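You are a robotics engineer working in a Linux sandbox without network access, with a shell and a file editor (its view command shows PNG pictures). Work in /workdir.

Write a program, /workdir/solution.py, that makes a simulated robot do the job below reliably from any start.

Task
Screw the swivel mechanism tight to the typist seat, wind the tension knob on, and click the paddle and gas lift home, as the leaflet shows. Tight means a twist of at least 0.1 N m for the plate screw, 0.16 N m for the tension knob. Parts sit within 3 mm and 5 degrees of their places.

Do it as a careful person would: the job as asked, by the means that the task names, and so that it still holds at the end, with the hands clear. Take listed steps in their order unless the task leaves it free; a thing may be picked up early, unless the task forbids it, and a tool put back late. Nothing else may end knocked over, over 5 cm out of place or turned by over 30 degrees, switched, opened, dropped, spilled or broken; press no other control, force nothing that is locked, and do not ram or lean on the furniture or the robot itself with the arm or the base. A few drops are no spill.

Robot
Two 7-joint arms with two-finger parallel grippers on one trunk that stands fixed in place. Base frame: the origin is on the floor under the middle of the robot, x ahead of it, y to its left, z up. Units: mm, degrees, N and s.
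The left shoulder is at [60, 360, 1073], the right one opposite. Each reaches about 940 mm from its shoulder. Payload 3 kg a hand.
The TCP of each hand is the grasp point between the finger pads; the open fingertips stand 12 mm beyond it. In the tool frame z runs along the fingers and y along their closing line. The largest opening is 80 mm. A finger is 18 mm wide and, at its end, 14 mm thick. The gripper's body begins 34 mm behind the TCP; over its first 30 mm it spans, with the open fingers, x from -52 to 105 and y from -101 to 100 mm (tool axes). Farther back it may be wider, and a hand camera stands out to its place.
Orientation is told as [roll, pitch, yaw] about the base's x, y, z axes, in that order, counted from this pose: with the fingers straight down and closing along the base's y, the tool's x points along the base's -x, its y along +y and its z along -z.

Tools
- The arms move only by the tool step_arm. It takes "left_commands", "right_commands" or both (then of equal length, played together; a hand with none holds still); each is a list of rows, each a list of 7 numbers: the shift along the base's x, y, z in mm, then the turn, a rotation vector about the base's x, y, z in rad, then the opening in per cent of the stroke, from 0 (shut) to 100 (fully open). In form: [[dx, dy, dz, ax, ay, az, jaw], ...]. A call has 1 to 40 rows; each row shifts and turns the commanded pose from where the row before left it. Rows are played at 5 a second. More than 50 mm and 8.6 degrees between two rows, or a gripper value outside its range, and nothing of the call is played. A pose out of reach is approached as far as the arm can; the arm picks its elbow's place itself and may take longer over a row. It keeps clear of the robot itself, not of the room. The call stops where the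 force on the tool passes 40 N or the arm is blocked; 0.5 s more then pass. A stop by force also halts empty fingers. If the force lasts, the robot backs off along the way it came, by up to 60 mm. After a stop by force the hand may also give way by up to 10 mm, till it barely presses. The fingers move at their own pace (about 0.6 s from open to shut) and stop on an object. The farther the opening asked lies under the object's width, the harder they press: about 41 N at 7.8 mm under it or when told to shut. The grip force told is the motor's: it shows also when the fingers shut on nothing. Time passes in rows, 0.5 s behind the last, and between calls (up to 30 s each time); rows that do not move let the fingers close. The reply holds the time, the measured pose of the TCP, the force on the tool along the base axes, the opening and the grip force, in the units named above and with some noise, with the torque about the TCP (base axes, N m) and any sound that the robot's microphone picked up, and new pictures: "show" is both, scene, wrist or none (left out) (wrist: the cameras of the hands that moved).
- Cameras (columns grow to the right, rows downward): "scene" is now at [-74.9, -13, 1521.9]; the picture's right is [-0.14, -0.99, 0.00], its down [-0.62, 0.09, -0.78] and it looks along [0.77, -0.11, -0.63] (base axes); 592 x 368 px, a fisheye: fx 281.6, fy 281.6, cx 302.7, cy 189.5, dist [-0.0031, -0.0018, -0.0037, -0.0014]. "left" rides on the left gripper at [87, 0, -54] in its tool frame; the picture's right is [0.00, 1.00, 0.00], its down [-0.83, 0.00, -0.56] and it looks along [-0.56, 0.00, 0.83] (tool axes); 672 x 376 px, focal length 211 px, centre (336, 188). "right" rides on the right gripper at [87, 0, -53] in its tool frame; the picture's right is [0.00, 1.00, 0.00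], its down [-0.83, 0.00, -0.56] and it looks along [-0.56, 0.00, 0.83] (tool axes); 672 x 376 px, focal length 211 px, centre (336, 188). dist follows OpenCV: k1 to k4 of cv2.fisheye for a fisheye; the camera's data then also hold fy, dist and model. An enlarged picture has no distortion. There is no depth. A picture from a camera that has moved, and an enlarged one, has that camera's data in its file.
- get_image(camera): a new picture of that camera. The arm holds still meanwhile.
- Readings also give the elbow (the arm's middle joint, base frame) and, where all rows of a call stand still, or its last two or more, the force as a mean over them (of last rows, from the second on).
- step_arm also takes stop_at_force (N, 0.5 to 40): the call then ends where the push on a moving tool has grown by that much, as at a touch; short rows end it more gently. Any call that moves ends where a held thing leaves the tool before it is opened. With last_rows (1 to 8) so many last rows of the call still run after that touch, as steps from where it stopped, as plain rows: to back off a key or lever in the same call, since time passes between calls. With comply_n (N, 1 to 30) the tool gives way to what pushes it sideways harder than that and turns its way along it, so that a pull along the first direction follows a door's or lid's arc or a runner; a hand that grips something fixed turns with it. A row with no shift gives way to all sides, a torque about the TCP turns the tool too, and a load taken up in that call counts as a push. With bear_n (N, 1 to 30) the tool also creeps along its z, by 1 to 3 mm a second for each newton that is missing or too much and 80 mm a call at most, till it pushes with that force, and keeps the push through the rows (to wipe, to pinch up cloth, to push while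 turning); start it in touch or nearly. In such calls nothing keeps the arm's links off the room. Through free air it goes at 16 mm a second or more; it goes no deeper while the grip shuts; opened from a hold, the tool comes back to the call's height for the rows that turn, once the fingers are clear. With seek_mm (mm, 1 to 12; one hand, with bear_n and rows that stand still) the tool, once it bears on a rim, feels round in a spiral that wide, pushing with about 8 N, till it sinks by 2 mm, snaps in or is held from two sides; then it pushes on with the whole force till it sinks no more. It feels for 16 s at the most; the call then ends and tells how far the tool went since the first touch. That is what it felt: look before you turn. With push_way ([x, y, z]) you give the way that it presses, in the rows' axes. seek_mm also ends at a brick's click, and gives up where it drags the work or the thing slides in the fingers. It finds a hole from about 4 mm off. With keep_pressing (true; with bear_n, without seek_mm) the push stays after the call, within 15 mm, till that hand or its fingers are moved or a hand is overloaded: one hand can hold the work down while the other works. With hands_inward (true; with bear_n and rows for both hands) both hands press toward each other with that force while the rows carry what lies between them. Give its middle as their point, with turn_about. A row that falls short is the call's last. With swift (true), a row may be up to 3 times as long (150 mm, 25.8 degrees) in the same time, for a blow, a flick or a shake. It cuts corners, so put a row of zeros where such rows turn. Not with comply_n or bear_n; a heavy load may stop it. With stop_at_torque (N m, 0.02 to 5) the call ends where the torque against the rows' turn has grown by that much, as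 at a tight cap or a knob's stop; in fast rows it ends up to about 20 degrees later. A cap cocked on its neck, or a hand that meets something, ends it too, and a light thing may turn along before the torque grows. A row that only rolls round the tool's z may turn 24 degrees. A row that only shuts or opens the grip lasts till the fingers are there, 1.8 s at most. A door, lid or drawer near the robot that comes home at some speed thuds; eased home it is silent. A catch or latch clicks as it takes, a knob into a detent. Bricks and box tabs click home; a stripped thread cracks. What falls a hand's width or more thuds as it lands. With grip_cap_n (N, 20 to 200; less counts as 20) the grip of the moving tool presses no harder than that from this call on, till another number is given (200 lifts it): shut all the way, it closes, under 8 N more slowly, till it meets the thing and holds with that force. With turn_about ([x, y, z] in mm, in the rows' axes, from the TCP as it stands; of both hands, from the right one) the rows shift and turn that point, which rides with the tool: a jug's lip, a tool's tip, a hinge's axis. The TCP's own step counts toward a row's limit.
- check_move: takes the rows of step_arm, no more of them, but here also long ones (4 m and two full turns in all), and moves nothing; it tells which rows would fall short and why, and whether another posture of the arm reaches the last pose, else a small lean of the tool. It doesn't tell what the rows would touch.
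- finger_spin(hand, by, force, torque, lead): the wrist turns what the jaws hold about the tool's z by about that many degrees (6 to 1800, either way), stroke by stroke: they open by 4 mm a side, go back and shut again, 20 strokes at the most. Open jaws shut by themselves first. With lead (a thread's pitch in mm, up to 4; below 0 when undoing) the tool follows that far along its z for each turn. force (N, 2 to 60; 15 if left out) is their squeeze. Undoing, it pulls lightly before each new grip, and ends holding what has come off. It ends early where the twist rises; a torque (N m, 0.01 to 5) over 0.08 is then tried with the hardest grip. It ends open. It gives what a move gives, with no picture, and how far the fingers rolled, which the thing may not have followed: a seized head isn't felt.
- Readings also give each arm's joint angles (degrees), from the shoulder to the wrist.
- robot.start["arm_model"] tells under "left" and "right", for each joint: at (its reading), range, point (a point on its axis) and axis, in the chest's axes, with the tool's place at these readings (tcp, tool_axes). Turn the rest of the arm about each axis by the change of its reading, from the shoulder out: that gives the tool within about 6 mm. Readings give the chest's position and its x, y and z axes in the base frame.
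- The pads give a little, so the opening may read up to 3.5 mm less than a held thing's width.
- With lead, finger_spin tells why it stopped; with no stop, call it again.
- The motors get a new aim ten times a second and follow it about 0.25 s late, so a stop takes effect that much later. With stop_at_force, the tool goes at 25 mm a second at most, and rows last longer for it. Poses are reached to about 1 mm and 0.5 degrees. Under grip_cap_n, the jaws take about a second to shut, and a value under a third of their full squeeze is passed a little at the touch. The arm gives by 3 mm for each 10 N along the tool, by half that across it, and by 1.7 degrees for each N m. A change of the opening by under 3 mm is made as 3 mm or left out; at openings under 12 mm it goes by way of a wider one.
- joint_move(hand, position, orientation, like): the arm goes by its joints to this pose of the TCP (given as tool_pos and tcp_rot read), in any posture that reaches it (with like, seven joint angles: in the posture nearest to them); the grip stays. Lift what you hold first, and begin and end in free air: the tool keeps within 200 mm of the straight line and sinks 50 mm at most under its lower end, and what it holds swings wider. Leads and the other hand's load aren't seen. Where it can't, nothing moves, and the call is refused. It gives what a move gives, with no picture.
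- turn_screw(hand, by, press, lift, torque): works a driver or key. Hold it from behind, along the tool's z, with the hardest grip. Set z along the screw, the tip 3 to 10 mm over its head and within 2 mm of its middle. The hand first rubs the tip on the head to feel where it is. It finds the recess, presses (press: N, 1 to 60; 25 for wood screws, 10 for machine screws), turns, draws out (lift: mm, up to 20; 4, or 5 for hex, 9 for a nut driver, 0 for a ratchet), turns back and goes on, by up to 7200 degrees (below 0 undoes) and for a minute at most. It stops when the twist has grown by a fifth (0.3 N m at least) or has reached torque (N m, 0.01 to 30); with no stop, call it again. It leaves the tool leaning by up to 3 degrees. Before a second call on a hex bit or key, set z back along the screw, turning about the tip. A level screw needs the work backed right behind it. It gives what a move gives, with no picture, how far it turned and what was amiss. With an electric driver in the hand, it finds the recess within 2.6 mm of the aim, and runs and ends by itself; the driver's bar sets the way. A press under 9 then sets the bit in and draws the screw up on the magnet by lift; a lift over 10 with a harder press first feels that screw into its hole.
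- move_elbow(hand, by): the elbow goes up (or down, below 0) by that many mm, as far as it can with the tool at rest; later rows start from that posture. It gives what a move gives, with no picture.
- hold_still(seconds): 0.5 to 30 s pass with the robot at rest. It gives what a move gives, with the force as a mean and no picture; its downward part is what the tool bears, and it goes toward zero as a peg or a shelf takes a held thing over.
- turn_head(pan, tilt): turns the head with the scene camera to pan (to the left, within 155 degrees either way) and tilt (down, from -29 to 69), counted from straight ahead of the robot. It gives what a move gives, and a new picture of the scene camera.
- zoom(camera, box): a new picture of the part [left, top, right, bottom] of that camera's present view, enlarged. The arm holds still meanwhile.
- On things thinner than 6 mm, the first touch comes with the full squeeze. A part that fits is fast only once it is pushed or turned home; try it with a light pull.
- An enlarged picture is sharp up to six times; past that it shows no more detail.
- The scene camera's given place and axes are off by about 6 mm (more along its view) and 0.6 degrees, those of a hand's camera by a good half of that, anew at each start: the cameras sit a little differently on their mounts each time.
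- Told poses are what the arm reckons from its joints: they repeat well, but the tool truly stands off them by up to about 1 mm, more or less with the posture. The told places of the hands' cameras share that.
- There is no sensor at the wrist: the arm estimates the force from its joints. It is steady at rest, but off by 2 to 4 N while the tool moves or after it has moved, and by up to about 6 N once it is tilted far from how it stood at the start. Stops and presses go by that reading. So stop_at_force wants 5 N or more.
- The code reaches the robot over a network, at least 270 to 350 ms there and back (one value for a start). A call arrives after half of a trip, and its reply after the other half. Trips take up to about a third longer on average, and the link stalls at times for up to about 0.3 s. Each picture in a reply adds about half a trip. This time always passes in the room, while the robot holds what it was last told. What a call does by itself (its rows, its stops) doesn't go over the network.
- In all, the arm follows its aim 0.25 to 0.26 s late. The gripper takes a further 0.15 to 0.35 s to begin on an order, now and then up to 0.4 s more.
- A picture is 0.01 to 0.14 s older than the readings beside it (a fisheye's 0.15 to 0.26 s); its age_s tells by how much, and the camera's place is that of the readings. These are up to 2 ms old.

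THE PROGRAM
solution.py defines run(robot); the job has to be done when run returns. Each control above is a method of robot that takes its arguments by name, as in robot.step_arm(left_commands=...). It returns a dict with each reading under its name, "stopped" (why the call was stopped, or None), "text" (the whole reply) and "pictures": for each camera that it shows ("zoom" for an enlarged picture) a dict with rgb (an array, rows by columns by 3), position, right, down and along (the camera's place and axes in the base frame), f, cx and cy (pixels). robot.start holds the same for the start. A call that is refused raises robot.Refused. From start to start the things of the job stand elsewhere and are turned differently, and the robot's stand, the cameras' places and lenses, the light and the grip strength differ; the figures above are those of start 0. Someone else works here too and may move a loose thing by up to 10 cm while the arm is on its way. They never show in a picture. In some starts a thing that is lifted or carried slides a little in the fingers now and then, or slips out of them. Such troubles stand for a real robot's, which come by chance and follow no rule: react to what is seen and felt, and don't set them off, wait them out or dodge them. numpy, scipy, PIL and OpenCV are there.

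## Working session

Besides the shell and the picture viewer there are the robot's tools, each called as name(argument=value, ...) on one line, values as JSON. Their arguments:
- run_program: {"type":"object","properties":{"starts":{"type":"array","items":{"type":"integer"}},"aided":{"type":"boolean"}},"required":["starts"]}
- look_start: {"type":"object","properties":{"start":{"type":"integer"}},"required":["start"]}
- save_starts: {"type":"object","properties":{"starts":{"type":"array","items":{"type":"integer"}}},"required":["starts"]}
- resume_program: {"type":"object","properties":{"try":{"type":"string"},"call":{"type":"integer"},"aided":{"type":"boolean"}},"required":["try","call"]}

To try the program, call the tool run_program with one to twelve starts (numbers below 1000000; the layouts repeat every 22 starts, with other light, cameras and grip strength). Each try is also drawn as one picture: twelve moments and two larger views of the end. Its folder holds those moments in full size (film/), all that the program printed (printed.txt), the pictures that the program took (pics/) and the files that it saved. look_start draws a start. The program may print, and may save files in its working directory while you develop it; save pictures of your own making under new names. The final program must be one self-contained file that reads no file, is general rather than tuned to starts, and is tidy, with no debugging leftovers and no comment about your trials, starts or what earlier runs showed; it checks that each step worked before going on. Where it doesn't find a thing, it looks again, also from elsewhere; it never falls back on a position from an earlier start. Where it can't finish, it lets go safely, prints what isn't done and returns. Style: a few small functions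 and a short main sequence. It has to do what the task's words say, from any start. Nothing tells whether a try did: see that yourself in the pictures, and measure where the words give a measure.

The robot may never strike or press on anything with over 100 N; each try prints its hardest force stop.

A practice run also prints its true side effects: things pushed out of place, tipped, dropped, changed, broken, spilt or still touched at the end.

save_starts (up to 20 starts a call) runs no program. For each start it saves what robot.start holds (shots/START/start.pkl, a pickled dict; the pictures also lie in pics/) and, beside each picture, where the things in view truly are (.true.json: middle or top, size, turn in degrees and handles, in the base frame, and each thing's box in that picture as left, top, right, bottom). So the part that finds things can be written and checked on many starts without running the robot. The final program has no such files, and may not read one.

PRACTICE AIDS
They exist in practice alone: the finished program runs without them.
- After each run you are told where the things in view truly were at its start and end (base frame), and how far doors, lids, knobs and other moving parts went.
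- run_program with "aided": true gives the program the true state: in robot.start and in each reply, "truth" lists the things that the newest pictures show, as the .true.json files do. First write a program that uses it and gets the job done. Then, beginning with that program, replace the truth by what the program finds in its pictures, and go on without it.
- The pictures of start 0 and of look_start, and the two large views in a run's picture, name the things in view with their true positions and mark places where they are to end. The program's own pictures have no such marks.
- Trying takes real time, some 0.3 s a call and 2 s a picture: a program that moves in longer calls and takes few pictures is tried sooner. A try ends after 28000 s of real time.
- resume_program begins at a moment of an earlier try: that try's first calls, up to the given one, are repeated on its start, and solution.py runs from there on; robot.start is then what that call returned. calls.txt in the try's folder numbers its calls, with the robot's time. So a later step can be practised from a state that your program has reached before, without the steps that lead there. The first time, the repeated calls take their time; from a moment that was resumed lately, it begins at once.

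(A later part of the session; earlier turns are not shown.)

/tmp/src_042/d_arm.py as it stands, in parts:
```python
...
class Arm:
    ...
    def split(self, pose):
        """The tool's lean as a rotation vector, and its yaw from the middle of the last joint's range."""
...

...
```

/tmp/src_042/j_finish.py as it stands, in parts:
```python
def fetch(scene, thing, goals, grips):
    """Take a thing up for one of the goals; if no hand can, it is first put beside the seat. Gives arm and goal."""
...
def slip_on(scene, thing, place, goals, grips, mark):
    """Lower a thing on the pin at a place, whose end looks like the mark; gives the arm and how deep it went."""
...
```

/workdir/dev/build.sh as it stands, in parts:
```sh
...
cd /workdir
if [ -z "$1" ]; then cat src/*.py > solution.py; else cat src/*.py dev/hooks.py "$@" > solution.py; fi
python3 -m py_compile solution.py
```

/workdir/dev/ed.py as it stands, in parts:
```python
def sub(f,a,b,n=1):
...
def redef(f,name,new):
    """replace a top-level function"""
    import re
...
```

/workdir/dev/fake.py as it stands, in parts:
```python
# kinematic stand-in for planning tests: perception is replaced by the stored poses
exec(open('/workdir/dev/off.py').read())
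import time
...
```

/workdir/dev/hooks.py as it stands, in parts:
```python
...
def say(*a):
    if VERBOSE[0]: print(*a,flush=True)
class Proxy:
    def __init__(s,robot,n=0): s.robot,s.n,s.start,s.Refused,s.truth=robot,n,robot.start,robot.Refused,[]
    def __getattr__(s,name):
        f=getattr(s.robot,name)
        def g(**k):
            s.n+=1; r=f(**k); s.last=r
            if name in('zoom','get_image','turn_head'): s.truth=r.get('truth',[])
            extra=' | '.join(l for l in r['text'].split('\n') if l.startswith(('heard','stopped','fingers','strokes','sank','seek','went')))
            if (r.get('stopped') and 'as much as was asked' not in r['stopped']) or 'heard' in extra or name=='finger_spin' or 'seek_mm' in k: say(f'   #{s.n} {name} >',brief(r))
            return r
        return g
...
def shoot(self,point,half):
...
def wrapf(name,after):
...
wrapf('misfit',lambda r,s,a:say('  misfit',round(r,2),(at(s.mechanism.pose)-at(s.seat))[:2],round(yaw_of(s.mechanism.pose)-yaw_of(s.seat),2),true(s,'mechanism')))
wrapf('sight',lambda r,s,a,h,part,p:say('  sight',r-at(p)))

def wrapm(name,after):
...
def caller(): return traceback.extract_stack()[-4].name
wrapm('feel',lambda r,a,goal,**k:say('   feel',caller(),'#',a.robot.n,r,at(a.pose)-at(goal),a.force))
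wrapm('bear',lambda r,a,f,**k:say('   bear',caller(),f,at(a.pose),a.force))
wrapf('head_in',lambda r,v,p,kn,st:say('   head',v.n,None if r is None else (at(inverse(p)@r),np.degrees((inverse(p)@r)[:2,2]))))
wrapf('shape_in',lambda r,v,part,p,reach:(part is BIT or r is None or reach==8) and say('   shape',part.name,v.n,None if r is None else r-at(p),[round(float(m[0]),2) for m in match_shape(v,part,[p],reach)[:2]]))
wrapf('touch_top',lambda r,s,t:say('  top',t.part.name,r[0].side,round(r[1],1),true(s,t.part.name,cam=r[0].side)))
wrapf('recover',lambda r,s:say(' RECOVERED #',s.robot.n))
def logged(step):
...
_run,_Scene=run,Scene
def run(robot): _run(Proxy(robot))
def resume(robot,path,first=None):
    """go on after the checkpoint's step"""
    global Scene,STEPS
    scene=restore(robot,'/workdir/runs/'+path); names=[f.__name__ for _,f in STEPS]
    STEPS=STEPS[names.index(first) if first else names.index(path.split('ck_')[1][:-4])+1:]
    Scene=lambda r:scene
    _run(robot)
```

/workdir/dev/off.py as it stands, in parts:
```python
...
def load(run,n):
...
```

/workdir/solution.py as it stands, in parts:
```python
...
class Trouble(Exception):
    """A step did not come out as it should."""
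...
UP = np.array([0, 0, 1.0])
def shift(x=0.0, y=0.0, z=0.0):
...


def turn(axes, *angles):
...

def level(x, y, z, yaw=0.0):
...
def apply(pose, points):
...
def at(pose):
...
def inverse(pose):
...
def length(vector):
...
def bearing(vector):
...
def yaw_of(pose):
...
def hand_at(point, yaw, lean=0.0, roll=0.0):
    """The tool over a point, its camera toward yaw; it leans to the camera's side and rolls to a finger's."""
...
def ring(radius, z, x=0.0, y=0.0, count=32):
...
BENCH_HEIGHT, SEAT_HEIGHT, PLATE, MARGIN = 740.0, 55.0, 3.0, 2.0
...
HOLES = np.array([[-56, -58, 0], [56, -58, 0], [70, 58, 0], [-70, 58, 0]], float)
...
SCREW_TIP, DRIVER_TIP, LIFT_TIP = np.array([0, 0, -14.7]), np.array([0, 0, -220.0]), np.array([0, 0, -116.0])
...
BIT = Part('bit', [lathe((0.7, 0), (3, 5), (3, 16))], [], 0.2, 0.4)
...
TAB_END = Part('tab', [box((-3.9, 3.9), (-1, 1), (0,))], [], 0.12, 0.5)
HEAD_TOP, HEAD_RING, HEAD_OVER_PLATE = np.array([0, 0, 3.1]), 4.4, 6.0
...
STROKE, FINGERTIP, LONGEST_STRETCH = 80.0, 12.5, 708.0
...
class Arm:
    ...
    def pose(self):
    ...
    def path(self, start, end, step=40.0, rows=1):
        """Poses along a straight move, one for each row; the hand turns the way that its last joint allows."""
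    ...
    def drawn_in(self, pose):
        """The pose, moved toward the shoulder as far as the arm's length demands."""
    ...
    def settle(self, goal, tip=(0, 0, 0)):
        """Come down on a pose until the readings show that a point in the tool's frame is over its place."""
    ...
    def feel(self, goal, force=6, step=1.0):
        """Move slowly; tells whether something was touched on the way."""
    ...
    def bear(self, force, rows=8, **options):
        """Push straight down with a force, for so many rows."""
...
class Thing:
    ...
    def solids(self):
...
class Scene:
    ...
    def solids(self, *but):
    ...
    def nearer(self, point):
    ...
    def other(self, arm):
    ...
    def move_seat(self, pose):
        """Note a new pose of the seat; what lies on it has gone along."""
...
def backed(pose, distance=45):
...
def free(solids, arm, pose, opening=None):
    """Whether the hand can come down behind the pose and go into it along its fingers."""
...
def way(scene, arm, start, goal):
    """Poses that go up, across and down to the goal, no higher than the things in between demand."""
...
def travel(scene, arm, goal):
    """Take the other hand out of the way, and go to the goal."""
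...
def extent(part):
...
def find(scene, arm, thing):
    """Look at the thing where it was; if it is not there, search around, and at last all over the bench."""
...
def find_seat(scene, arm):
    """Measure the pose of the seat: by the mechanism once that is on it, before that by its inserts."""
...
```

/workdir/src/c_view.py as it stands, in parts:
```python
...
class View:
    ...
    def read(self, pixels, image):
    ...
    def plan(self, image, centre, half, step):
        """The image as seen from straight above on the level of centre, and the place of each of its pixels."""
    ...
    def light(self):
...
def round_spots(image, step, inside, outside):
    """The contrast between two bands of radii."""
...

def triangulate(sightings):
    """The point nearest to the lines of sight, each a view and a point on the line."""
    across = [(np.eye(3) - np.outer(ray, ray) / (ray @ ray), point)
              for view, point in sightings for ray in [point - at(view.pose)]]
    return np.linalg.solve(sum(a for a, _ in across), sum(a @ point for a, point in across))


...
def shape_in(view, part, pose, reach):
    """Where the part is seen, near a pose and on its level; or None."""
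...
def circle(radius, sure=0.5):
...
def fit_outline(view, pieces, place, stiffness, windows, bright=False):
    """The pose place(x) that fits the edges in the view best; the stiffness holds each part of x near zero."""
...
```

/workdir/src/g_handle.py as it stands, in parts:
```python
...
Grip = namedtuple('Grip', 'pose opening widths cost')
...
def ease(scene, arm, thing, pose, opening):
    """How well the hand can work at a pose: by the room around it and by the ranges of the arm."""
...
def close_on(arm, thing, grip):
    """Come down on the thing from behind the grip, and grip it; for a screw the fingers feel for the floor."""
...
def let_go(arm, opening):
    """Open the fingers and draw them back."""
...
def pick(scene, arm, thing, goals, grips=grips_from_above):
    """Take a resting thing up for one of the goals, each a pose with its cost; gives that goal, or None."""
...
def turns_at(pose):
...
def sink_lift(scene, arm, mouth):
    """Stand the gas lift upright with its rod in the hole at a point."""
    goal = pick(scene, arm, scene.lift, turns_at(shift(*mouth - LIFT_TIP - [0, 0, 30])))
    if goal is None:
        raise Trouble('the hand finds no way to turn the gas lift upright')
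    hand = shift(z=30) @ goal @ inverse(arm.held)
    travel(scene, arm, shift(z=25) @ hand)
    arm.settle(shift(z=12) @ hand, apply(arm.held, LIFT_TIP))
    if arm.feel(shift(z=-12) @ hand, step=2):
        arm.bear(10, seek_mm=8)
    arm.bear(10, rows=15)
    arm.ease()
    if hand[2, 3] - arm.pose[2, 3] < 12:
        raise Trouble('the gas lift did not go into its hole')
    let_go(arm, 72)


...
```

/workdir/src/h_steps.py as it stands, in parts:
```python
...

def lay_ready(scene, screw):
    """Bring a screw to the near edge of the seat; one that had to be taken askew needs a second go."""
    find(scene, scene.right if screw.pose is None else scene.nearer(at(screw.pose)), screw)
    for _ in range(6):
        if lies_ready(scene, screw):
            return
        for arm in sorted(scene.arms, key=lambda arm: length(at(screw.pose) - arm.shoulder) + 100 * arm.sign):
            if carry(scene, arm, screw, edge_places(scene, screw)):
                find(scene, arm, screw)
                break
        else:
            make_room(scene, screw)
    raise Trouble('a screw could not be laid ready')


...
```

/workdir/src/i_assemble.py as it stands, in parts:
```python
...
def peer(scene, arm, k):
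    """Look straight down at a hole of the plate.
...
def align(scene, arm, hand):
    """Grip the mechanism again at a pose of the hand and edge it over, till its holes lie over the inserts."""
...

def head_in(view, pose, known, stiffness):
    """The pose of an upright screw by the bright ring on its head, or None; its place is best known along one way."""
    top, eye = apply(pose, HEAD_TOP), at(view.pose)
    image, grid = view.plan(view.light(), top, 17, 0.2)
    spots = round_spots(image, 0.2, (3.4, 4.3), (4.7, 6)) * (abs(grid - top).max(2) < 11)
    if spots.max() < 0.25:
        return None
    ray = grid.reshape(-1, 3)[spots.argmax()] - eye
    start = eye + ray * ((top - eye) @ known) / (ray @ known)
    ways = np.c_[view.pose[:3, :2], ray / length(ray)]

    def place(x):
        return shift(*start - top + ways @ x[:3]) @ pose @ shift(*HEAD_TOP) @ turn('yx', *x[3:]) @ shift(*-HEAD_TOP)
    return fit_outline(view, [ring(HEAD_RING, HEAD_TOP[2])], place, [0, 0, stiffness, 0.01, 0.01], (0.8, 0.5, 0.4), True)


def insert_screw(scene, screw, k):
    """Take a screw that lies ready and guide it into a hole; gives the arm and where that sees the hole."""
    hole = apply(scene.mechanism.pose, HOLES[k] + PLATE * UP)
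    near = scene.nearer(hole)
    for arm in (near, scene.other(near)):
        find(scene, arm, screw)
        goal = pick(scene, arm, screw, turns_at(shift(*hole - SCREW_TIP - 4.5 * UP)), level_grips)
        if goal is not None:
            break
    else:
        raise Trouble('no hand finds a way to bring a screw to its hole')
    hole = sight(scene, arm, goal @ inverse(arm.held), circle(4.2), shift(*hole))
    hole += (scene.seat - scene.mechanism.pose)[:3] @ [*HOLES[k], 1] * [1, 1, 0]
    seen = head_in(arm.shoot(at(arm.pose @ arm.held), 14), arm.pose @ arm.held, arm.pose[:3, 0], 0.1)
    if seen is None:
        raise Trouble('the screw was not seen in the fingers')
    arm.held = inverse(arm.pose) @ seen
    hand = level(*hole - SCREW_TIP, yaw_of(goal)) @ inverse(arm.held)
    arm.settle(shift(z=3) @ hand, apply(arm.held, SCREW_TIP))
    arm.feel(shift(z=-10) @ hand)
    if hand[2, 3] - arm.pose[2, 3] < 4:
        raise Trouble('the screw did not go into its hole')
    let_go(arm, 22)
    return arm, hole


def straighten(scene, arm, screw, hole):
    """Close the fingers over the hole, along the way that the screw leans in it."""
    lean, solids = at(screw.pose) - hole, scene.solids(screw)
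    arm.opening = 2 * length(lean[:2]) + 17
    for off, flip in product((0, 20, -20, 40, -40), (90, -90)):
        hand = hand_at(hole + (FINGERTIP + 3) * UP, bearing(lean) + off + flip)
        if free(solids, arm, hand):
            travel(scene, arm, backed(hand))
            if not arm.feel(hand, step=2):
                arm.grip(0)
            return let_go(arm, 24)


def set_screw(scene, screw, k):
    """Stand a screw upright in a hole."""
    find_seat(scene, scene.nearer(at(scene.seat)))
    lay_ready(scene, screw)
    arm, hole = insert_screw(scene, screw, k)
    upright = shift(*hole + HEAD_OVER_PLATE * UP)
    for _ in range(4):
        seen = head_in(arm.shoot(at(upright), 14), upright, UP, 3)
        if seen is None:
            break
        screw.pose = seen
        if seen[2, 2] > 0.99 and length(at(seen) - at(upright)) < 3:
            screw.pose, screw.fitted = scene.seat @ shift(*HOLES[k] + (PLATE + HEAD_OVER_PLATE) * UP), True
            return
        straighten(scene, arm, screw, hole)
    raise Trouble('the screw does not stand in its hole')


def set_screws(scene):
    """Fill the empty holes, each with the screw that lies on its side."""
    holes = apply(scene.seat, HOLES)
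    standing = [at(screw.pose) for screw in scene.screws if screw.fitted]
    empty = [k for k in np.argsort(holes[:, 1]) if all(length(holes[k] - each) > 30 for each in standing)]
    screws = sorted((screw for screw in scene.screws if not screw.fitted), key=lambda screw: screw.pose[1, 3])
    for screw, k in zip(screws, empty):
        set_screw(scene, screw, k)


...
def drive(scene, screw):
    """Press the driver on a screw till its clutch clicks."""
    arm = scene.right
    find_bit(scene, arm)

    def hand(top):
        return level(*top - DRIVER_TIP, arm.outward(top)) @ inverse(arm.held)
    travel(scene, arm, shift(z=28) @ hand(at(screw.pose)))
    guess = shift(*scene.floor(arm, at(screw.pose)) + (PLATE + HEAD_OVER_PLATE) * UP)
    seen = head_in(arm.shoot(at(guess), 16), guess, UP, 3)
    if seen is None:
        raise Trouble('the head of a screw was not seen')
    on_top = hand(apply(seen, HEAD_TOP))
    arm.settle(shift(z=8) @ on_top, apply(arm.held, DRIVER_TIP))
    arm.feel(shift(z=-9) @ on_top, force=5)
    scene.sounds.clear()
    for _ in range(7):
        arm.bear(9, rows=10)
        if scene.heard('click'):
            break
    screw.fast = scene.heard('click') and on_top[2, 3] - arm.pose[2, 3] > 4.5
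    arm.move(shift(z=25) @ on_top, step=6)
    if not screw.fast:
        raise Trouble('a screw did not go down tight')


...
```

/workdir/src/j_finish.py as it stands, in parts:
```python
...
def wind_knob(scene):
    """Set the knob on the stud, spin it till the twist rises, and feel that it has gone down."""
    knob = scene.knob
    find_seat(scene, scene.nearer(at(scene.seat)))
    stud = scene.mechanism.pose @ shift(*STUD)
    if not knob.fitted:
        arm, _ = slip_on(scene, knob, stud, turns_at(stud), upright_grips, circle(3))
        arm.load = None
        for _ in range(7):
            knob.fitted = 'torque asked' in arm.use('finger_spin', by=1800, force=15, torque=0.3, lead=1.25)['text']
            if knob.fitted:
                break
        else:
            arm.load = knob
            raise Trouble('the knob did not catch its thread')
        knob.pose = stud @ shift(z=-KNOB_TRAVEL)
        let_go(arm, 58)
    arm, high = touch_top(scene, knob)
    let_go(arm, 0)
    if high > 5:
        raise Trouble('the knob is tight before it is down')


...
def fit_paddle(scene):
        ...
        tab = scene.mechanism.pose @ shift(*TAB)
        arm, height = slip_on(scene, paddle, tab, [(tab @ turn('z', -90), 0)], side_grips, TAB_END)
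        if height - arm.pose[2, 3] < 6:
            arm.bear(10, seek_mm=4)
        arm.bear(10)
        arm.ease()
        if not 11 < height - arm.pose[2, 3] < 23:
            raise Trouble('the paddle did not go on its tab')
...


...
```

```bash
cd /workdir; cut -c1-170 runs/043_start3/printed.txt | grep -v "close_on\|inspect" | head -90; ls runs/043_start3/v | tail -5
```

```text
seat right [658.3 -84.3 794.7] y-94.4 [([658.0, -83.0, 767.0], -94.0, 0)]
   shape circle 337 None [0.27, 0.27]
peer 2 False [ 0.   0.3 -3. ] [-0.3 -0.5  0. ]
 take right screw [ 516.6 -115.7  799.9] y164.9 lean [-18. -69.] cost -72.0 w 9.9 # 347
   shape circle 349 [0.  0.3 0. ] [0.94, 0.3]
   head 350 (array([-0.7,  0.3, -0.5]), array([0.4, 0.7]))
   true [([709.0, -158.0, 841.0], -119.0, 1)]
held [-4.4  0.3  8.7]
   feel probe # 356 True [-0.5 -0.3 11.5] [-0.7 -2.2  1.8]
PROBE 2.5 0 depth -0.2 [ 3.   0.1 -0.5]
   head 357 (array([ 0. , -0.5,  0.1]), array([ 0.1, -0.2]))
   true [([709.0, -159.0, 807.0], -119.0, 0)]
   feel probe # 360 True [ 0.5 -0.1  8.2] [-0.6 -2.4  1.1]
PROBE -2.5 0 depth 2.5 [-2.5 -0.5  2.8]
   head 361 (array([ 0.1, -0.1, -0.1]), array([ 0.3, -0.3]))
   true [([713.0, -155.0, 804.0], -119.0, 1)]
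   feel probe # 369 True [-0.1  0.  11.2] [ 0.2 -1.9  1.3]
PROBE 0 2.5 depth -0.2 [-0.   2.6 -0.2]
   head 370 (array([-0. , -0.3,  0.2]), array([ 0.4, -0.5]))
   true [([709.0, -155.0, 807.0], -119.0, 0)]
   feel probe # 375 True [ 0.4  0.6 11.2] [ 0.1 -1.4  1. ]
PROBE 0 -2.5 depth -0.2 [-0.7 -2.4 -0.1]
   head 376 (array([-0. , -0.3,  0.1]), array([ 0.4, -0.5]))
   true [([713.0, -158.0, 807.0], -119.0, 1)]
   feel probe # 385 True [ 0.3 -0.3  8.6] [-0.4 -1.3  2.1]
PROBE 1.7 0 depth 2.6 [ 2.  -0.4  2.4]
   head 386 (array([-0. , -0.3, -0.3]), array([ 0.4, -0.6]))
   true [([710.0, -159.0, 804.0], -119.0, 1)]
   feel probe # 389 True [0.2 0.1 5.1] [ 0.2 -1.2  0.1]
PROBE -1.7 0 depth 5.7 [-1.3 -0.1  5.9]
   head 390 (array([-1. ,  0.1, -0.7]), array([ 0. , -0.1]))
   true [([711.0, -156.0, 800.0], -118.0, 0)]
   feel probe # 399 True [0.2 0.1 8.3] [ 0.3 -1.4  2. ]
PROBE 0 1.7 depth 2.7 [0.1 1.6 2.7]
   head 400 (array([-0.8, -0.3, -0.2]), array([-0.1, -0.1]))
   true [([709.0, -157.0, 804.0], -118.0, 0)]
   feel probe # 404 True [-0.2  0.2  8.4] [ 0.8 -1.2  2.9]
PROBE 0 -1.7 depth 2.6 [ 0.3 -1.4  2.6]
   head 405 (array([-0.9, -0.5, -0.3]), array([ 0.2, -0.3]))
   true [([711.0, -159.0, 804.0], -118.0, 0)]
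   feel probe # 411 True [-0.   0.1  8.3] [-0.7 -1.7  2.2]
PROBE 1 0 depth 2.8 [1.2 0.1 2.7]
   head 412 (array([-1.4, -0.4, -0.1]), array([ 0.4, -0.3]))
   true [([709.0, -159.0, 804.0], -118.0, 0)]
   feel probe # 415 True [-0.1 -0.2  4.3] [ 0.8 -0.6  0.5]
PROBE 0 0 depth 6.7 [ 1.  -0.1  6.6]
   head 416 (array([ 0.7, -0.1, -4.6]), array([-6.5,  3.3]))
   true [([707.0, -160.0, 801.0], -122.0, 39)]
   shape circle 421 None [0.5, 0.26]
   shape circle 421 None [0.32, 0.24]
after False [-1.  -0.5 -3. ] [([707.0, -161.0, 801.0], -101.0, 65)]
   shape circle 423 None [0.27, 0.25]
peer 1 False [-0.7  0.5 -3. ] [ 1.  -0.5  0. ]
 take right screw [524.7 -74.3 799.9] y173.2 lean [ -9. -71.] cost -72.0 w 9.6 # 433
   shape circle 435 [-0.8  0.5  0. ] [0.9, 0.26]
   head 436 (array([-0.3, -0.1,  1.6]), array([-0.6, -2.2]))
   true [([594.0, -134.0, 844.0], -180.0, 2)]
held [-5.1 -0.1  6.7]
   feel probe # 445 True [0.5 0.  8.7] [-1.3 -0.2  1.8]
PROBE 2.0 0 depth 2.4 [ 1.8 -0.   2.3]
   #446 step_arm > the right tool went since the first touch: [1.2, 1.3, -4.9] | stopped in row 8 (right hand): it sank and bears again, or is held from two sides; the co
   bear probe 8 [ 590.5 -135.9  811.1] [-1.  -1.6  1.1]
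   bear ease 2 [ 590.4 -136.   811.1] [-0.5 -1.7  2.9]
  SEEK depth 7.4 [0.7 0.9 7.4]
   head 448 (array([0.5, 0. , 0.2]), array([-2.2,  1.8]))
   true [([596.0, -133.0, 799.0], 177.0, 1)]
after True [-0.6  0.6 -3. ] [([596.0, -133.0, 798.0], 179.0, 0)]
   shape circle 454 None [0.28, 0.27]
peer 0 False [ 0.5  1.5 -3. ] [-0.5 -0.9  0. ]
 take right screw [526.4 -33.  799.9] y170.9 lean [-11. -71.] cost -72.0 w 9.6 # 464
   shape circle 466 [0.6 1.8 0. ] [0.97, 0.36]
   head 467 (array([ 0.1,  0.7, -0.8]), array([ 3.1, -3.3]))
   true [([605.0, -23.0, 841.0], -105.0, 1)]
held [-5.3  0.7  9.1]
   feel probe # 474 True [0.8 0.4 4.2] [-0.1 -1.9  1.2]
PROBE 0 2.0 depth 6.9 [0.6 1.6 6.8]
   #475 step_arm > the right tool went since the first touch: [-0.5, -0.2, -0.3]
   bear probe 8 [603.3 -29.3 811.8] [ 2.3 -0.7  7.2]
   bear ease 2 [603.3 -29.3 811.8] [4.6 0.2 1.6]
  SEEK depth 8.8 [1.3 2.4 8.6]
   head 477 (array([ -3.9, -10.1,  -3.5]), array([-1.9, -5. ]))
   true [([603.0, -22.0, 798.0], -108.0, 0)]
after True [-1.8 -1.  -3. ] [([603.0, -22.0, 798.0], -108.0, 0)]
   shape circle 483 None [0.29, 0.27]
peer 3 False [-0.4 -0.4 -3. ] [-1.4  0.2  0. ]
 take right screw [530.8   6.7 799.9] y-164.7 lean [ 19. -70.] cost -72.0 w 9.6 # 494
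   shape circle 496 [-0.3 -0.3  0. ] [0.93, 0.29]
   head 497 (array([-0.4, -0.7,  0. ]), array([-0.8, -0.6]))
   true [([721.0, -18.0, 842.0], -149.0, 1)]
held [-4.9 -0.7  8.2]
0505.pkl
0508.pkl
0510.pkl
0512.pkl
0514.pkl
```

```bash
cd /workdir; cat > /tmp/p.py <<'E'
import sys; sys.path.insert(0,'/workdir/dev')
from ed import *
redef('src/c_view.py','triangulate','')
g='src/g_handle.py'
redef(g,'sight','''
def sight(scene, arm, hand, mark, pose):
    """Come over a pose of the hand and look at a mark under it; gives where the mark is."""
    for rise in (40, 70, 25):
        travel(scene, arm, arm.drawn_in(shift(z=rise) @ hand))
        point = shape_in(arm.shoot(at(pose), extent(mark) + 12), mark, pose, 8)
        if point is not None:
            return point
    raise Trouble(f'the place for the {arm.load.part.name} was not seen')


def mate(arm, hand, tip, least, most, widths):
    """Lower the load from the pose at which its tip meets a hole or a pin; if it lands on the rim, it feels around."""
    arm.settle(shift(z=5) @ hand, apply(arm.held, tip))
    arm.feel(shift(z=-most) @ hand)
    for width in widths:
        if hand[2, 3] - arm.pose[2, 3] < least:
            arm.bear(8, seek_mm=width)
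            arm.ease()
    if hand[2, 3] - arm.pose[2, 3] < least:
        raise Trouble(f'the {arm.load.part.name} did not go into its place')
''')
f='src/i_assemble.py'
redef(f,'head_in','''
def head_in(view, pose, known, stiffness):
    """The pose of an upright screw by the bright ring on its head; its place is best known along one way."""
    top, eye = apply(pose, HEAD_TOP), at(view.pose)
    image, grid = view.plan(view.light(), top, 17, 0.2)
    spots = round_spots(image, 0.2, (3.4, 4.3), (4.7, 6)) * (abs(grid - top).max(2) < 11)
    if spots.max() < 0.25:
        raise Trouble('the head of a screw was not seen')
    ray = grid.reshape(-1, 3)[spots.argmax()] - eye
    start = eye + ray * ((top - eye) @ known) / (ray @ known)
    ways = np.c_[view.pose[:3, :2], ray / length(ray)]

    def place(x):
        return shift(*start - top + ways @ x[:3]) @ pose @ shift(*HEAD_TOP) @ turn('yx', *x[3:]) @ shift(*-HEAD_TOP)
    return fit_outline(view, [ring(HEAD_RING, HEAD_TOP[2])], place, [0, 0, stiffness, 0.01, 0.01], (0.8, 0.5, 0.4), True)
''')
redef(f,'insert_screw','''
def fetch_screw(scene, screw, k):
    """Take a screw that lies ready by its head, in line with the fingers; gives the arm and the pose to bring it to."""
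    hole = apply(scene.mechanism.pose, HOLES[k] + PLATE * UP)
    near = scene.nearer(hole)
    for arm in (near, scene.other(near)):
        lay_ready(scene, screw, arm)
        goal = pick(scene, arm, screw, turns_at(shift(*hole - SCREW_TIP - 4.5 * UP)), level_grips)
        if goal is not None:
            return arm, goal
    raise Trouble('no hand finds a way to bring a screw to its hole')


def right_screw(scene, arm, screw, hole, head):
    """Close the fingers on a screw that leans in a hole, which sets it upright; gives the pose that it then has."""
    screw.pose, arm.opening = shift(*hole + 11 * UP), 2 * length((head - hole)[:2]) + 19
    for off, flip in product((0, 15, -15, 30, -30), (90, -90)):
        hand = hand_at(hole + (FINGERTIP + 7) * UP, bearing(head - hole) + off + flip)
        if free(scene.solids(screw), arm, hand):
            travel(scene, arm, backed(hand))
            close_on(arm, screw, Grip(inverse(screw.pose) @ hand, arm.opening, (4, 13), 0))
            return screw.pose
    raise Trouble('the hand finds no way to a screw that leans')


def insert_screw(scene, arm, goal, k, offset):
    """Guide the held screw through a hole of the plate into the bore, which lies by an offset from it."""
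    hole = shift(*apply(scene.mechanism.pose, HOLES[k] + PLATE * UP))
    aim = sight(scene, arm, goal @ inverse(arm.held), circle(4.2), hole) + 0.6 * offset
    guess = arm.pose @ arm.held
    held = inverse(arm.pose) @ head_in(arm.shoot(at(guess), 14), guess, arm.pose[:3, 0], 0.1)
    if abs(held[1, 3]) > 2.5 or held[2, 2] > -0.97:
        raise Trouble('the screw sits askew in the fingers')
    arm.held = held
    mate(arm, level(*aim - SCREW_TIP, yaw_of(goal)) @ inverse(held), SCREW_TIP, 5, 10, (2.5, 2))
    let_go(arm, 22)
''')
redef(f,'straighten','')
redef(f,'set_screw','''
def set_screw(scene, k):
    """See to it that a screw stands upright in a hole."""
    near = scene.nearer(apply(scene.seat, HOLES[k]))
    find_seat(scene, near)
    for _ in range(6):
        foot = apply(scene.mechanism.pose, HOLES[k])
        screw = min((each for each in scene.screws if not each.fitted), key=lambda each: length(at(each.pose) - foot))
        filled, hole, bore = peer(scene, near, k)
        if filled and length(hole - foot) < 3.5:
            screw.pose, screw.fitted = shift(*hole + (PLATE + HEAD_OVER_PLATE) * UP), True
            return
        if filled:
            insert_screw(scene, near, right_screw(scene, near, screw, foot + PLATE * UP, hole), k, np.zeros(3))
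        elif hole is None:
            lay_ready(scene, screw, near)
        else:
            scene.move_seat(shift(*hole - foot) @ scene.seat)
            if bore is None or length(bore - hole) > 1.8:
                find_seat(scene, scene.left)
                align(scene, scene.left, scene.mechanism.pose @ scene.hold)
                find_seat(scene, near)
                bore = hole
            insert_screw(scene, *fetch_screw(scene, screw, k), k, bore - hole)
    raise Trouble('the screw does not stand in its hole')
''')
redef(f,'set_screws','''
def set_screws(scene):
    for k in np.argsort(apply(scene.seat, HOLES)[:, 1]):
        if all(length(at(screw.pose) - apply(scene.seat, HOLES[k])) > 30 for screw in scene.screws if screw.fitted):
            set_screw(scene, k)
''')
sub(f,'''    seen = head_in(arm.shoot(at(guess), 16), guess, UP, 3)
    if seen is None:
        raise Trouble('the head of a screw was not seen')
    on_top = hand(apply(seen, HEAD_TOP))
''','''    top = apply(head_in(arm.shoot(at(guess), 16), guess, UP, 3), HEAD_TOP)
    scene.move_seat(shift(*(top - at(guess))[:2]) @ scene.seat)
    on_top = hand(top)
''')
h='src/h_steps.py'
sub(h,'''def lay_ready(scene, screw):
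    """Bring a screw to the near edge of the seat; one that had to be taken askew needs a second go."""
    find(scene, scene.right if screw.pose is None else scene.nearer(at(screw.pose)), screw)
''','''def lay_ready(scene, screw, looker):
    """Bring a screw to the near edge of the seat; one that had to be taken askew needs a second go."""
    find(scene, looker, screw)
''')
sub(h,'''            lay_ready(scene, screw)


def bring''','''            lay_ready(scene, screw, scene.right if screw.pose is None else scene.nearer(at(screw.pose)))


def bring''')
# lift, knob, paddle on the shared mate
sub(g,'''    arm.settle(shift(z=12) @ hand, apply(arm.held, LIFT_TIP))
    if arm.feel(shift(z=-12) @ hand, step=2):
        arm.bear(10, seek_mm=8)
    arm.bear(10, rows=15)
    arm.ease()
    if hand[2, 3] - arm.pose[2, 3] < 12:
        raise Trouble('the gas lift did not go into its hole')
''','''    mate(arm, hand, LIFT_TIP, 9, 14, (8,))
    arm.bear(10, rows=15)
    arm.ease()
''')
j='src/j_finish.py'
redef(j,'slip_on','''
def bring_over(scene, thing, place, goals, grips, mark):
    """Bring a thing over the pin at a place, whose end looks like the mark; gives the arm and its pose as they meet."""
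    arm, goal = fetch(scene, thing, goals, grips)
    end = sight(scene, arm, goal @ inverse(arm.held), mark, place)
    return arm, shift(*end - at(goal)) @ goal @ inverse(arm.held)
''')
sub(j,'''        arm, _ = slip_on(scene, knob, stud, turns_at(stud), upright_grips, circle(3))
''','''        arm, hand = bring_over(scene, knob, stud, turns_at(stud), upright_grips, circle(3))
        mate(arm, hand, (0, 0, 0), 1.5, 15, (5,))
''')
sub(j,'''        arm, height = slip_on(scene, paddle, tab, [(tab @ turn('z', -90), 0)], side_grips, TAB_END)
        if height - arm.pose[2, 3] < 6:
            arm.bear(10, seek_mm=4)
        arm.bear(10)
        arm.ease()
        if not 11 < height - arm.pose[2, 3] < 23:''','''        arm, hand = bring_over(scene, paddle, tab, [(tab @ turn('z', -90), 0)], side_grips, TAB_END)
        mate(arm, hand, (0, 0, 0), 5, 25, (4,))
        arm.bear(10)
        arm.ease()
        if not 11 < hand[2, 3] - arm.pose[2, 3] < 23:''')
# dev hooks
d='dev/hooks.py'
sub(d,"s.n+=1; r=f(**k); s.last=r\n","s.n+=1; r=f(**k); s.last=r\n            if r.get('clock',0)>LIMIT[0]: raise Enough\n")
sub(d,"class Proxy:","LIMIT=[3000]\nclass Enough(BaseException): pass\nclass Proxy:")
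sub(d,"def run(robot): _run(Proxy(robot))","def guarded(robot):\n    try: _run(robot)\n    except Enough: say('DEV TIME LIMIT')\ndef run(robot): guarded(Proxy(robot))")
sub(d,"    Scene=lambda r:scene\n    _run(robot)","    Scene=lambda r:scene\n    guarded(robot)")
sub(d,"(part is BIT or r is None or reach==8) and","(part is BIT or (r is None and part.sure!=0.55) or reach==8) and")
sub(d,"wrapf('recover',","""wrapf('peer',lambda r,s,a,k:say('  peer',k,a.side,'#',s.robot.n,r[0],None if r[1] is None else (r[1]-apply(s.mechanism.pose,HOLES[k]))[:2],None if r[2] is None else (r[2]-r[1])[:2]))
_mate=mate
def mate(arm,hand,*a):
    try: _mate(arm,hand,*a)
    finally: say('  mate',arm.load.part.name,'#',arm.robot.n,at(arm.pose)-at(hand))
wrapf('recover',""")
sub(d,"wrapm('feel',lambda r,a,goal,**k:say(","wrapm('feel',lambda r,a,goal,**k:(VERBOSE[0]>1 or caller() not in ('close_on','put')) and say(")
sub(d,"wrapm('bear',lambda r,a,f,**k:say(","wrapm('bear',lambda r,a,f,**k:caller() not in ('ease','drive') and say(")
sub(d,"wrapf('sight',lambda r,s,a,h,part,p:say('  sight',r-at(p)))","wrapf('drive',lambda r,s,t:say('  driven #',s.robot.n))")
E
python3 /tmp/p.py; dev/build.sh dev/full.py; python3 -m pyflakes solution.py 2>&1 | head; nproc; sed -n '/^def close_on/,/^def take/p' src/g_handle.py
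```

```text
python3.13: No module named pyflakes
2
def close_on(arm, thing, grip):
    """Come down on the thing from behind the grip, and grip it; for a screw the fingers feel for the floor."""
    hand = shift(z=3 * (thing.part is SCREW)) @ thing.pose @ grip.pose
    if arm.feel(hand, force=12, step=4):
        raise Trouble(f'the fingers met something beside the {thing.part.name}')
    if thing.part is SCREW:
        arm.feel(shift(z=-6) @ hand)
    if not grip.widths[0] < arm.grip(0) < grip.widths[1]:
        raise Trouble(f'the fingers missed the {thing.part.name}')
    arm.load, arm.held = thing, inverse(grip.pose)
    arm.move(shift(z=4) @ arm.aim, step=4)


def take(scene, arm, thing, grip):
```

```bash
cd /workdir; cat > /tmp/p.py <<'E'
import sys; sys.path.insert(0,'/workdir/dev')
from ed import *
sub('src/i_assemble.py','(FINGERTIP + 7) * UP','(FINGERTIP + 9) * UP')
sub('src/g_handle.py','arm.settle(shift(z=5) @ hand, apply(arm.held, tip))','arm.settle(shift(z=7) @ hand, apply(arm.held, tip))')
E
python3 /tmp/p.py; dev/build.sh dev/full.py; cat > dev/lint.py <<'E'
import ast,sys,builtins,re,glob
src=''.join(open(f).read() for f in sorted(glob.glob('/workdir/src/*.py'))); t=ast.parse(src)
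defs={n.name for n in ast.walk(t) if isinstance(n,(ast.FunctionDef,ast.ClassDef))}
stores={n.id for n in ast.walk(t) if isinstance(n,ast.Name) and isinstance(n.ctx,ast.Store)}|{a.arg for n in ast.walk(t) if isinstance(n,ast.arguments) for a in n.args+n.kwonlyargs+[x for x in (n.vararg,n.kwarg) if x]}
imps={(a.asname or a.name) for n in ast.walk(t) if isinstance(n,(ast.Import,ast.ImportFrom)) for a in n.names}|{n.name for n in ast.walk(t) if isinstance(n,ast.ExceptHandler)}
loads={n.id for n in ast.walk(t) if isinstance(n,ast.Name) and isinstance(n.ctx,ast.Load)}; attrs={n.attr for n in ast.walk(t) if isinstance(n,ast.Attribute)}
print('undefined',loads-defs-stores-imps-set(dir(builtins)))
print('unused',(defs|stores|imps)-loads-attrs-{'_','run','__init__','self',None})
print('long',[i+1 for i,l in enumerate(src.split('\n')) if len(l)>121],'lines',src.count('\n'))
E
python3 dev/lint.py
```

```text
undefined set()
unused {'own'}
long [364, 744, 960, 1200] lines 1631
```

run_program(starts=[0,1,2,4,5,6,7,8,9,10,11], aided=true)

```text
start 0: the program ran to its end; ended at 1587 s after 579 calls; force stops 0; side effects: none; picture: runs/044_start0/film.png
truly, at the start (base frame, mm): typist seat middle [781.0, -90.0, 767.0], turned -90.0 degrees; swivel mechanism middle [672.0, 225.0, 770.0], turned 93.0 degrees; plate screw middle [659.0, -526.0, 744.0], turned -157.0 degrees; plate screw middle [725.0, -443.0, 744.0], turned 134.0 degrees; plate screw middle [579.0, -351.0, 744.0], turned -137.0 degrees; plate screw middle [584.0, -174.0, 744.0], turned -163.0 degrees; tension knob middle [833.0, 153.0, 754.0], turned 145.0 degrees; lever paddle middle [816.0, 296.0, 750.0], turned -133.0 degrees; short gas lift middle [786.0, -383.0, 765.0],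 turned 2.0 degrees; electric cross screwdriver middle [855.0, -362.0, 899.0], turned -90.0 degrees
truly, at the end (base frame, mm): typist seat middle [675.0, -92.0, 767.0], turned -93.0 degrees; swivel mechanism middle [674.0, -115.0, 825.0], turned -93.0 degrees; plate screw middle [621.0, -32.0, 793.0], turned 170.0 degrees; plate screw middle [614.0, -144.0, 793.0], turned 118.0 degrees; plate screw middle [737.0, -25.0, 793.0], turned 127.0 degrees; plate screw middle [729.0, -164.0, 793.0], turned 179.0 degrees; tension knob middle [634.0, -88.0, 855.0], turned 6.0 degrees; lever paddle middle [665.0, -246.0, 831.0], turned -93.0 degrees; short gas lift middle [786.0, -383.0, 765.0], turned 2.0 degrees
truly, parts that move: way bar (green end pushed in: it drives in; red: o slides from -5 (shut) to 5 (open) mm: 5 at the start, 5 to 5 on the way, 5 at the end; electric cross screwdriver shaft turns from 0 (shut) to 360 (open) degrees: -0 at the start, -7672.9 to -0 on the way, -7672.9 at the end
-217.   855.3] [-3.5 -1.8 15. ]
   bear press_home 22 [ 667.4 -216.9  855.2] [-6.1 -2.8 21.9]
   #539 step_arm > heard: snap
   bear press_home 30 [ 667.1 -217.3  854.3] [-10.3  -3.8  29.5]
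CHECKPOINT fit_paddle call 542 clock 1493.6
 inspect 544 gas lift True [ 787.9 -399.5  765.5] y-85.4 [([786.0, -383.0, 765.0], 2.0, 91)]
 inspect 546 mechanism True [675.2 -88.5 795.5] y-93.0 [([674.0, -115.0, 825.0], -93.0, 0)]
seat right [675.1 -88.4 795.5] y-93.5 [([675.0, -92.0, 767.0], -93.0, 0)]
TROUBLE # 546 sink_lift < fit_lift
fit_lift: the hand finds no way to turn the gas lift upright
 RECOVERED # 548
 inspect 550 gas lift True [ 787.6 -398.9  765.5] y-85.4 [([786.0, -383.0, 765.0], 2.0, 91)]
 inspect 552 mechanism True [675.5 -88.6 795.5] y-93.0 [([674.0, -115.0, 825.0], -93.0, 0)]
seat right [675.4 -88.5 795.5] y-93.5 [([675.0, -92.0, 767.0], -93.0, 0)]
TROUBLE # 552 sink_lift < fit_lift
fit_lift: the hand finds no way to turn the gas lift upright
 RECOVERED # 554
 inspect 556 gas lift True [ 788.  -399.   765.5] y-85.4 [([786.0, -383.0, 765.0], 2.0, 91)]
 inspect 558 mechanism True [675.9 -88.9 795.5] y-92.9 [([674.0, -115.0, 825.0], -93.0, 0)]
seat right [675.8 -88.8 795.5] y-93.4 [([675.0, -92.0, 767.0], -93.0, 0)]
TROUBLE # 558 sink_lift < fit_lift
fit_lift: the hand finds no way to turn the gas lift upright
 RECOVERED # 560
 inspect 562 gas lift True [ 788.1 -399.5  765.5] y-85.3 [([786.0, -383.0, 765.0], 2.0, 91)]
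 inspect 564 mechanism True [675.7 -89.6 795.5] y-92.9 [([674.0, -115.0, 825.0], -93.0, 0)]
seat right [675.6 -89.4 795.5] y-93.4 [([675.0, -92.0, 767.0], -93.0, 0)]
TROUBLE # 564 sink_lift < fit_lift
fit_lift: the hand finds no way to turn the gas lift upright
 RECOVERED # 566
 inspect 568 gas lift True [ 788.3 -399.3  765.5] y-85.3 [([786.0, -383.0, 765.0], 2.0, 91)]
 inspect 570 mechanism True [676.2 -89.  795.5] y-92.8 [([674.0, -115.0, 825.0], -93.0, 0)]
seat right [676.1 -88.9 795.5] y-93.3 [([675.0, -92.0, 767.0], -93.0, 0)]
TROUBLE # 570 sink_lift < fit_lift
fit_lift: the hand finds no way to turn the gas lift upright
 RECOVERED # 572
 inspect 574 gas lift True [ 788.1 -399.6  765.5] y-85.3 [([786.0, -383.0, 765.0], 2.0, 91)]
 inspect 576 mechanism True [675.9 -88.9 795.5] y-92.9 [([674.0, -115.0, 825.0], -93.0, 0)]
seat right [675.9 -88.7 795.5] y-93.4 [([675.0, -92.0, 767.0], -93.0, 0)]
TROUBLE # 576 sink_lift < fit_lift
fit_lift: the hand finds no way to turn the gas lift upright
 RECOVERED # 578
Not done: click the gas lift home

start 1: the program ran to its end; ended at 910 s after 391 calls; force stops 0; side effects: none; picture: runs/044_start1/film.png
truly, at the start (base frame, mm): typist seat middle [709.0, -17.0, 767.0], turned 2.0 degrees; swivel mechanism middle [671.0, 340.0, 770.0], turned 111.0 degrees; plate screw middle [540.0, -260.0, 744.0], turned -154.0 degrees; tension knob middle [911.0, 380.0, 754.0], turned 124.0 degrees; lever paddle middle [820.0, 344.0, 750.0], turned -84.0 degrees; short gas lift middle [540.0, -334.0, 765.0], turned 39.0 degrees; electric cross screwdriver middle [805.0, -263.0, 899.0], turned -90.0 degrees; way bar (green end pushed in: it drives in; red: o middle [800.0, -263.0, 848.0], slid to 5.0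 (shut -5.0, open 5.0); cross screwdriver middle [805.0, -348.0, 841.0], turned -90.0 degrees
truly, at the end (base frame, mm): typist seat middle [666.0, -18.0, 767.0], turned 2.0 degrees; swivel mechanism middle [690.0, -17.0, 825.0], turned 2.0 degrees; plate screw middle [524.0, 18.0, 799.0], turned -52.0 degrees; plate screw middle [528.0, -105.0, 799.0], turned -42.0 degrees; plate screw middle [612.0, -78.0, 798.0], turned 62.0 degrees; plate screw middle [525.0, -23.0, 799.0], turned 65.0 degrees; tension knob middle [911.0, 380.0, 754.0], turned 124.0 degrees; lever paddle middle [820.0, 344.0, 750.0], turned -84.0 degrees; short gas lift middle [540.0, -334.0, 765.0], turned 39.0 degrees
truly, parts that move: way bar (green end pushed in: it drives in; red: o slides from -5 (shut) to 5 (open) mm: 5 at the start, 5 to 5 on the way, 5 at the end; electric cross screwdriver shaft turns from 0 (shut) to 360 (open) degrees: -0 at the start, -0 to -0 on the way, -0 at the end
, 2.0, 0)]
  peer 0 left # 293 False [-1.   0.2] [ 0.9 -0.2]
  peer 1 left # 295 False [-0.3  0.2] [0.6 0.2]
  peer 2 left # 297 False [-0.1  0. ] [0.3 0.4]
  peer 3 left # 299 False [0.  0.5] [-0.3 -0.4]
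  misfit 0.77 [-0.4  0. ] -0.32 [([690.0, -17.0, 825.0], 2.0, 0)]
CHECKPOINT place_mechanism call 299 clock 722.6
 inspect 302 mechanism True [665.6 -18.7 794.5] y1.9 [([690.0, -17.0, 825.0], 2.0, 0)]
seat right [666.  -18.8 794.5] y2.2 [([666.0, -18.0, 767.0], 2.0, 0)]
  peer 0 right # 304 False [-0.1  0.2] [-0.1 -0.1]
 inspect 306 screw True [519.  -65.9 799.7] y179.2 [([526.0, -65.0, 799.0], -103.0, 78)]
 take right screw [520.5 -65.6 799.7] y179.6 lean [ -1. -72.] cost -72.0 w 9.6 # 314
   shape circle 316 [0.5 0.  0. ] [0.9, 0.34]
   head 317 (array([-10.2,  -0.9,   8.2]), array([7.8, 4. ]))
TROUBLE # 317 insert_screw < set_screw < set_screws
set_screws: the screw sits askew in the fingers
 RECOVERED # 331
 inspect 333 mechanism True [665.7 -18.7 794.5] y1.9 [([690.0, -17.0, 825.0], 2.0, 0)]
seat right [666.1 -18.7 794.5] y2.3 [([666.0, -18.0, 767.0], 2.0, 0)]
  peer 0 right # 335 False [-0.1  0.5] [0.5 0.4]
 inspect 337 screw True [523.5 -65.8 799.7] y178.7 [([529.0, -66.0, 799.0], -103.0, 78)]
 take right screw [524.3 -65.8 799.7] y178.0 lean [ -3. -72.] cost -65.1 w 9.8 # 345
   shape circle 347 [ 0.5 -0.3  0. ] [0.9, 0.28]
   head 348 (array([-0.1, -0.5,  0.4]), array([-0.7, -0.5]))
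   feel mate # 354 True [-0.7 -0.1  1.7] [ 0.6 -0.6  0.5]
  mate screw # 354 [-0.7 -0.1 -8.3]
  peer 0 right # 358 True [ 0.6 -0.1] [0. 0.]
TROUBLE # 360 follow < cross < travel < look < inspect < find < find_seat < set_screw < set_screws
set_screws: the right hand did not get where it should: out of reach
set_screws: the right hand did not get where it should: out of reach
set_screws: the right hand did not get where it should: out of reach
set_screws: the right hand did not get where it should: out of reach
set_screws: the right hand did not get where it should: out of reach
g: the right hand did not get where it should: out of reach
g: the right hand did not get where it should: out of reach
g: the right hand did not get where it should: out of reach
g: the right hand did not get where it should: out of reach
g: the right hand did not get where it should: out of reach
g: the right hand did not get where it should: out of reach
Not done: stand the screws in their holes; drive the screws tight; wind the tension knob on; click the paddle home; click the gas lift home

start 2: the program ran to its end; ended at 1512 s after 626 calls; force stops 0; side effects: none; picture: runs/044_start2/film.png
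truly, at the start (base frame, mm): typist seat middle [707.0, -32.0, 767.0], turned -90.0 degrees; swivel mechanism middle [691.0, 297.0, 770.0], turned -117.0 degrees; plate screw middle [532.0, -314.0, 744.0], turned -173.0 degrees; plate screw middle [556.0, -402.0, 744.0], turned -104.0 degrees; plate screw middle [725.0, -293.0, 744.0], turned -81.0 degrees; tension knob middle [897.0, 355.0, 754.0], turned -65.0 degrees; lever paddle middle [898.0, 259.0, 750.0], turned -80.0 degrees; short gas lift middle [647.0, -422.0, 765.0], turned -125.0 degrees; electric cross screwdriver middle [805.0, -263.0, 899.0], turned -90.0 degrees; cross screwdriver middle [805.0, -348.0, 841.0], turned -90.0 degrees; way bar (green end pushed in: it drives in; red: o middle [800.0, -263.0, 848.0], slid to 5.0 (shut -5.0, open 5.0)
truly, at the end (base frame, mm): typist seat middle [665.0, 38.0, 767.0], turned -97.0 degrees; swivel mechanism middle [662.0, 13.0, 825.0], turned -97.0 degrees; plate screw middle [601.0, -11.0, 793.0], turned 111.0 degrees; plate screw middle [714.0, -38.0, 793.0], turned -159.0 degrees; plate screw middle [731.0, 101.0, 798.0], turned 90.0 degrees; tension knob middle [897.0, 355.0, 754.0], turned -65.0 degrees; lever paddle middle [898.0, 259.0, 750.0], turned -80.0 degrees; short gas lift middle [647.0, -422.0, 765.0], turned -125.0 degrees
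truly, parts that move: way bar (green end pushed in: it drives in; red: o slides from -5 (shut) to 5 (open) mm: 5 at the start, 5 to 5 on the way, 5 at the end; electric cross screwdriver shaft turns from 0 (shut) to 360 (open) degrees: -0 at the start, -8847.4 to -0 on the way, -8847.4 at the end
BLE # 497 drive < drive_screws
drive_screws: a screw did not go down tight
   shape bit 501 [-0.4  0.4  0. ] [0.5, 0.42]
   shape circle 502 [-3.4  0.2  0. ] [0.68]
   feel return_driver # 508 True [ 0.2  0.8 57.4] [-1.3  0.6 -2.6]
drive_screws: the driver did not go into its rack
   shape bit 512 [ 1.  -0.6  0. ] [0.49, 0.41]
   shape circle 513 [-3.1  0.3  0. ] [0.69]
   feel return_driver # 518 False [-0.5 -1.1  3.7] [ 1.4 -1.1  2.8]
 RECOVERED # 521
 inspect 523 mechanism True [665.6  36.3 794.8] y-96.9 [([662.0, 13.0, 825.0], -97.0, 0)]
seat right [665.4  35.8 794.8] y-96.6 [([665.0, 38.0, 767.0], -97.0, 0)]
driver [ 804.3 -264.9  739.8] [([805.0, -264.0, 899.0], -90.0, 1)]
   shape bit 532 [4.6 2.6 0. ] [0.51, 0.43]
   head 534 (array([0.5, 1.7, 0.1]), array([-6.8,  8.5]))
   feel drive # 537 True [0.2 0.5 6.2] [ 1.7 -0.3  1.2]
TROUBLE # 545 drive < drive_screws
drive_screws: a screw did not go down tight
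   shape bit 549 [-0.  -0.2  0. ] [0.57, 0.43]
   shape circle 550 [1.7 1.9 0. ] [0.65]
   feel return_driver # 554 True [0.1 1.  3.8] [ 0.4 -3.6  0.6]
 RECOVERED # 556
 inspect 558 mechanism True [665.8  36.6 794.8] y-96.8 [([662.0, 13.0, 825.0], -97.0, 0)]
seat right [665.6  36.1 794.8] y-96.6 [([665.0, 38.0, 767.0], -97.0, 0)]
driver [ 809.4 -258.6  739.8] [([808.0, -260.0, 899.0], -89.0, 2)]
   shape bit 567 [-2.2 -4.4  0. ] [0.53, 0.43]
   head 569 (array([-1.4, -0. , -0.1]), array([-6.3, 13.2]))
   feel drive # 571 True [ 0.3 -0.6  3.8] [-1.7 -2.   0. ]
TROUBLE # 579 drive < drive_screws
drive_screws: a screw did not go down tight
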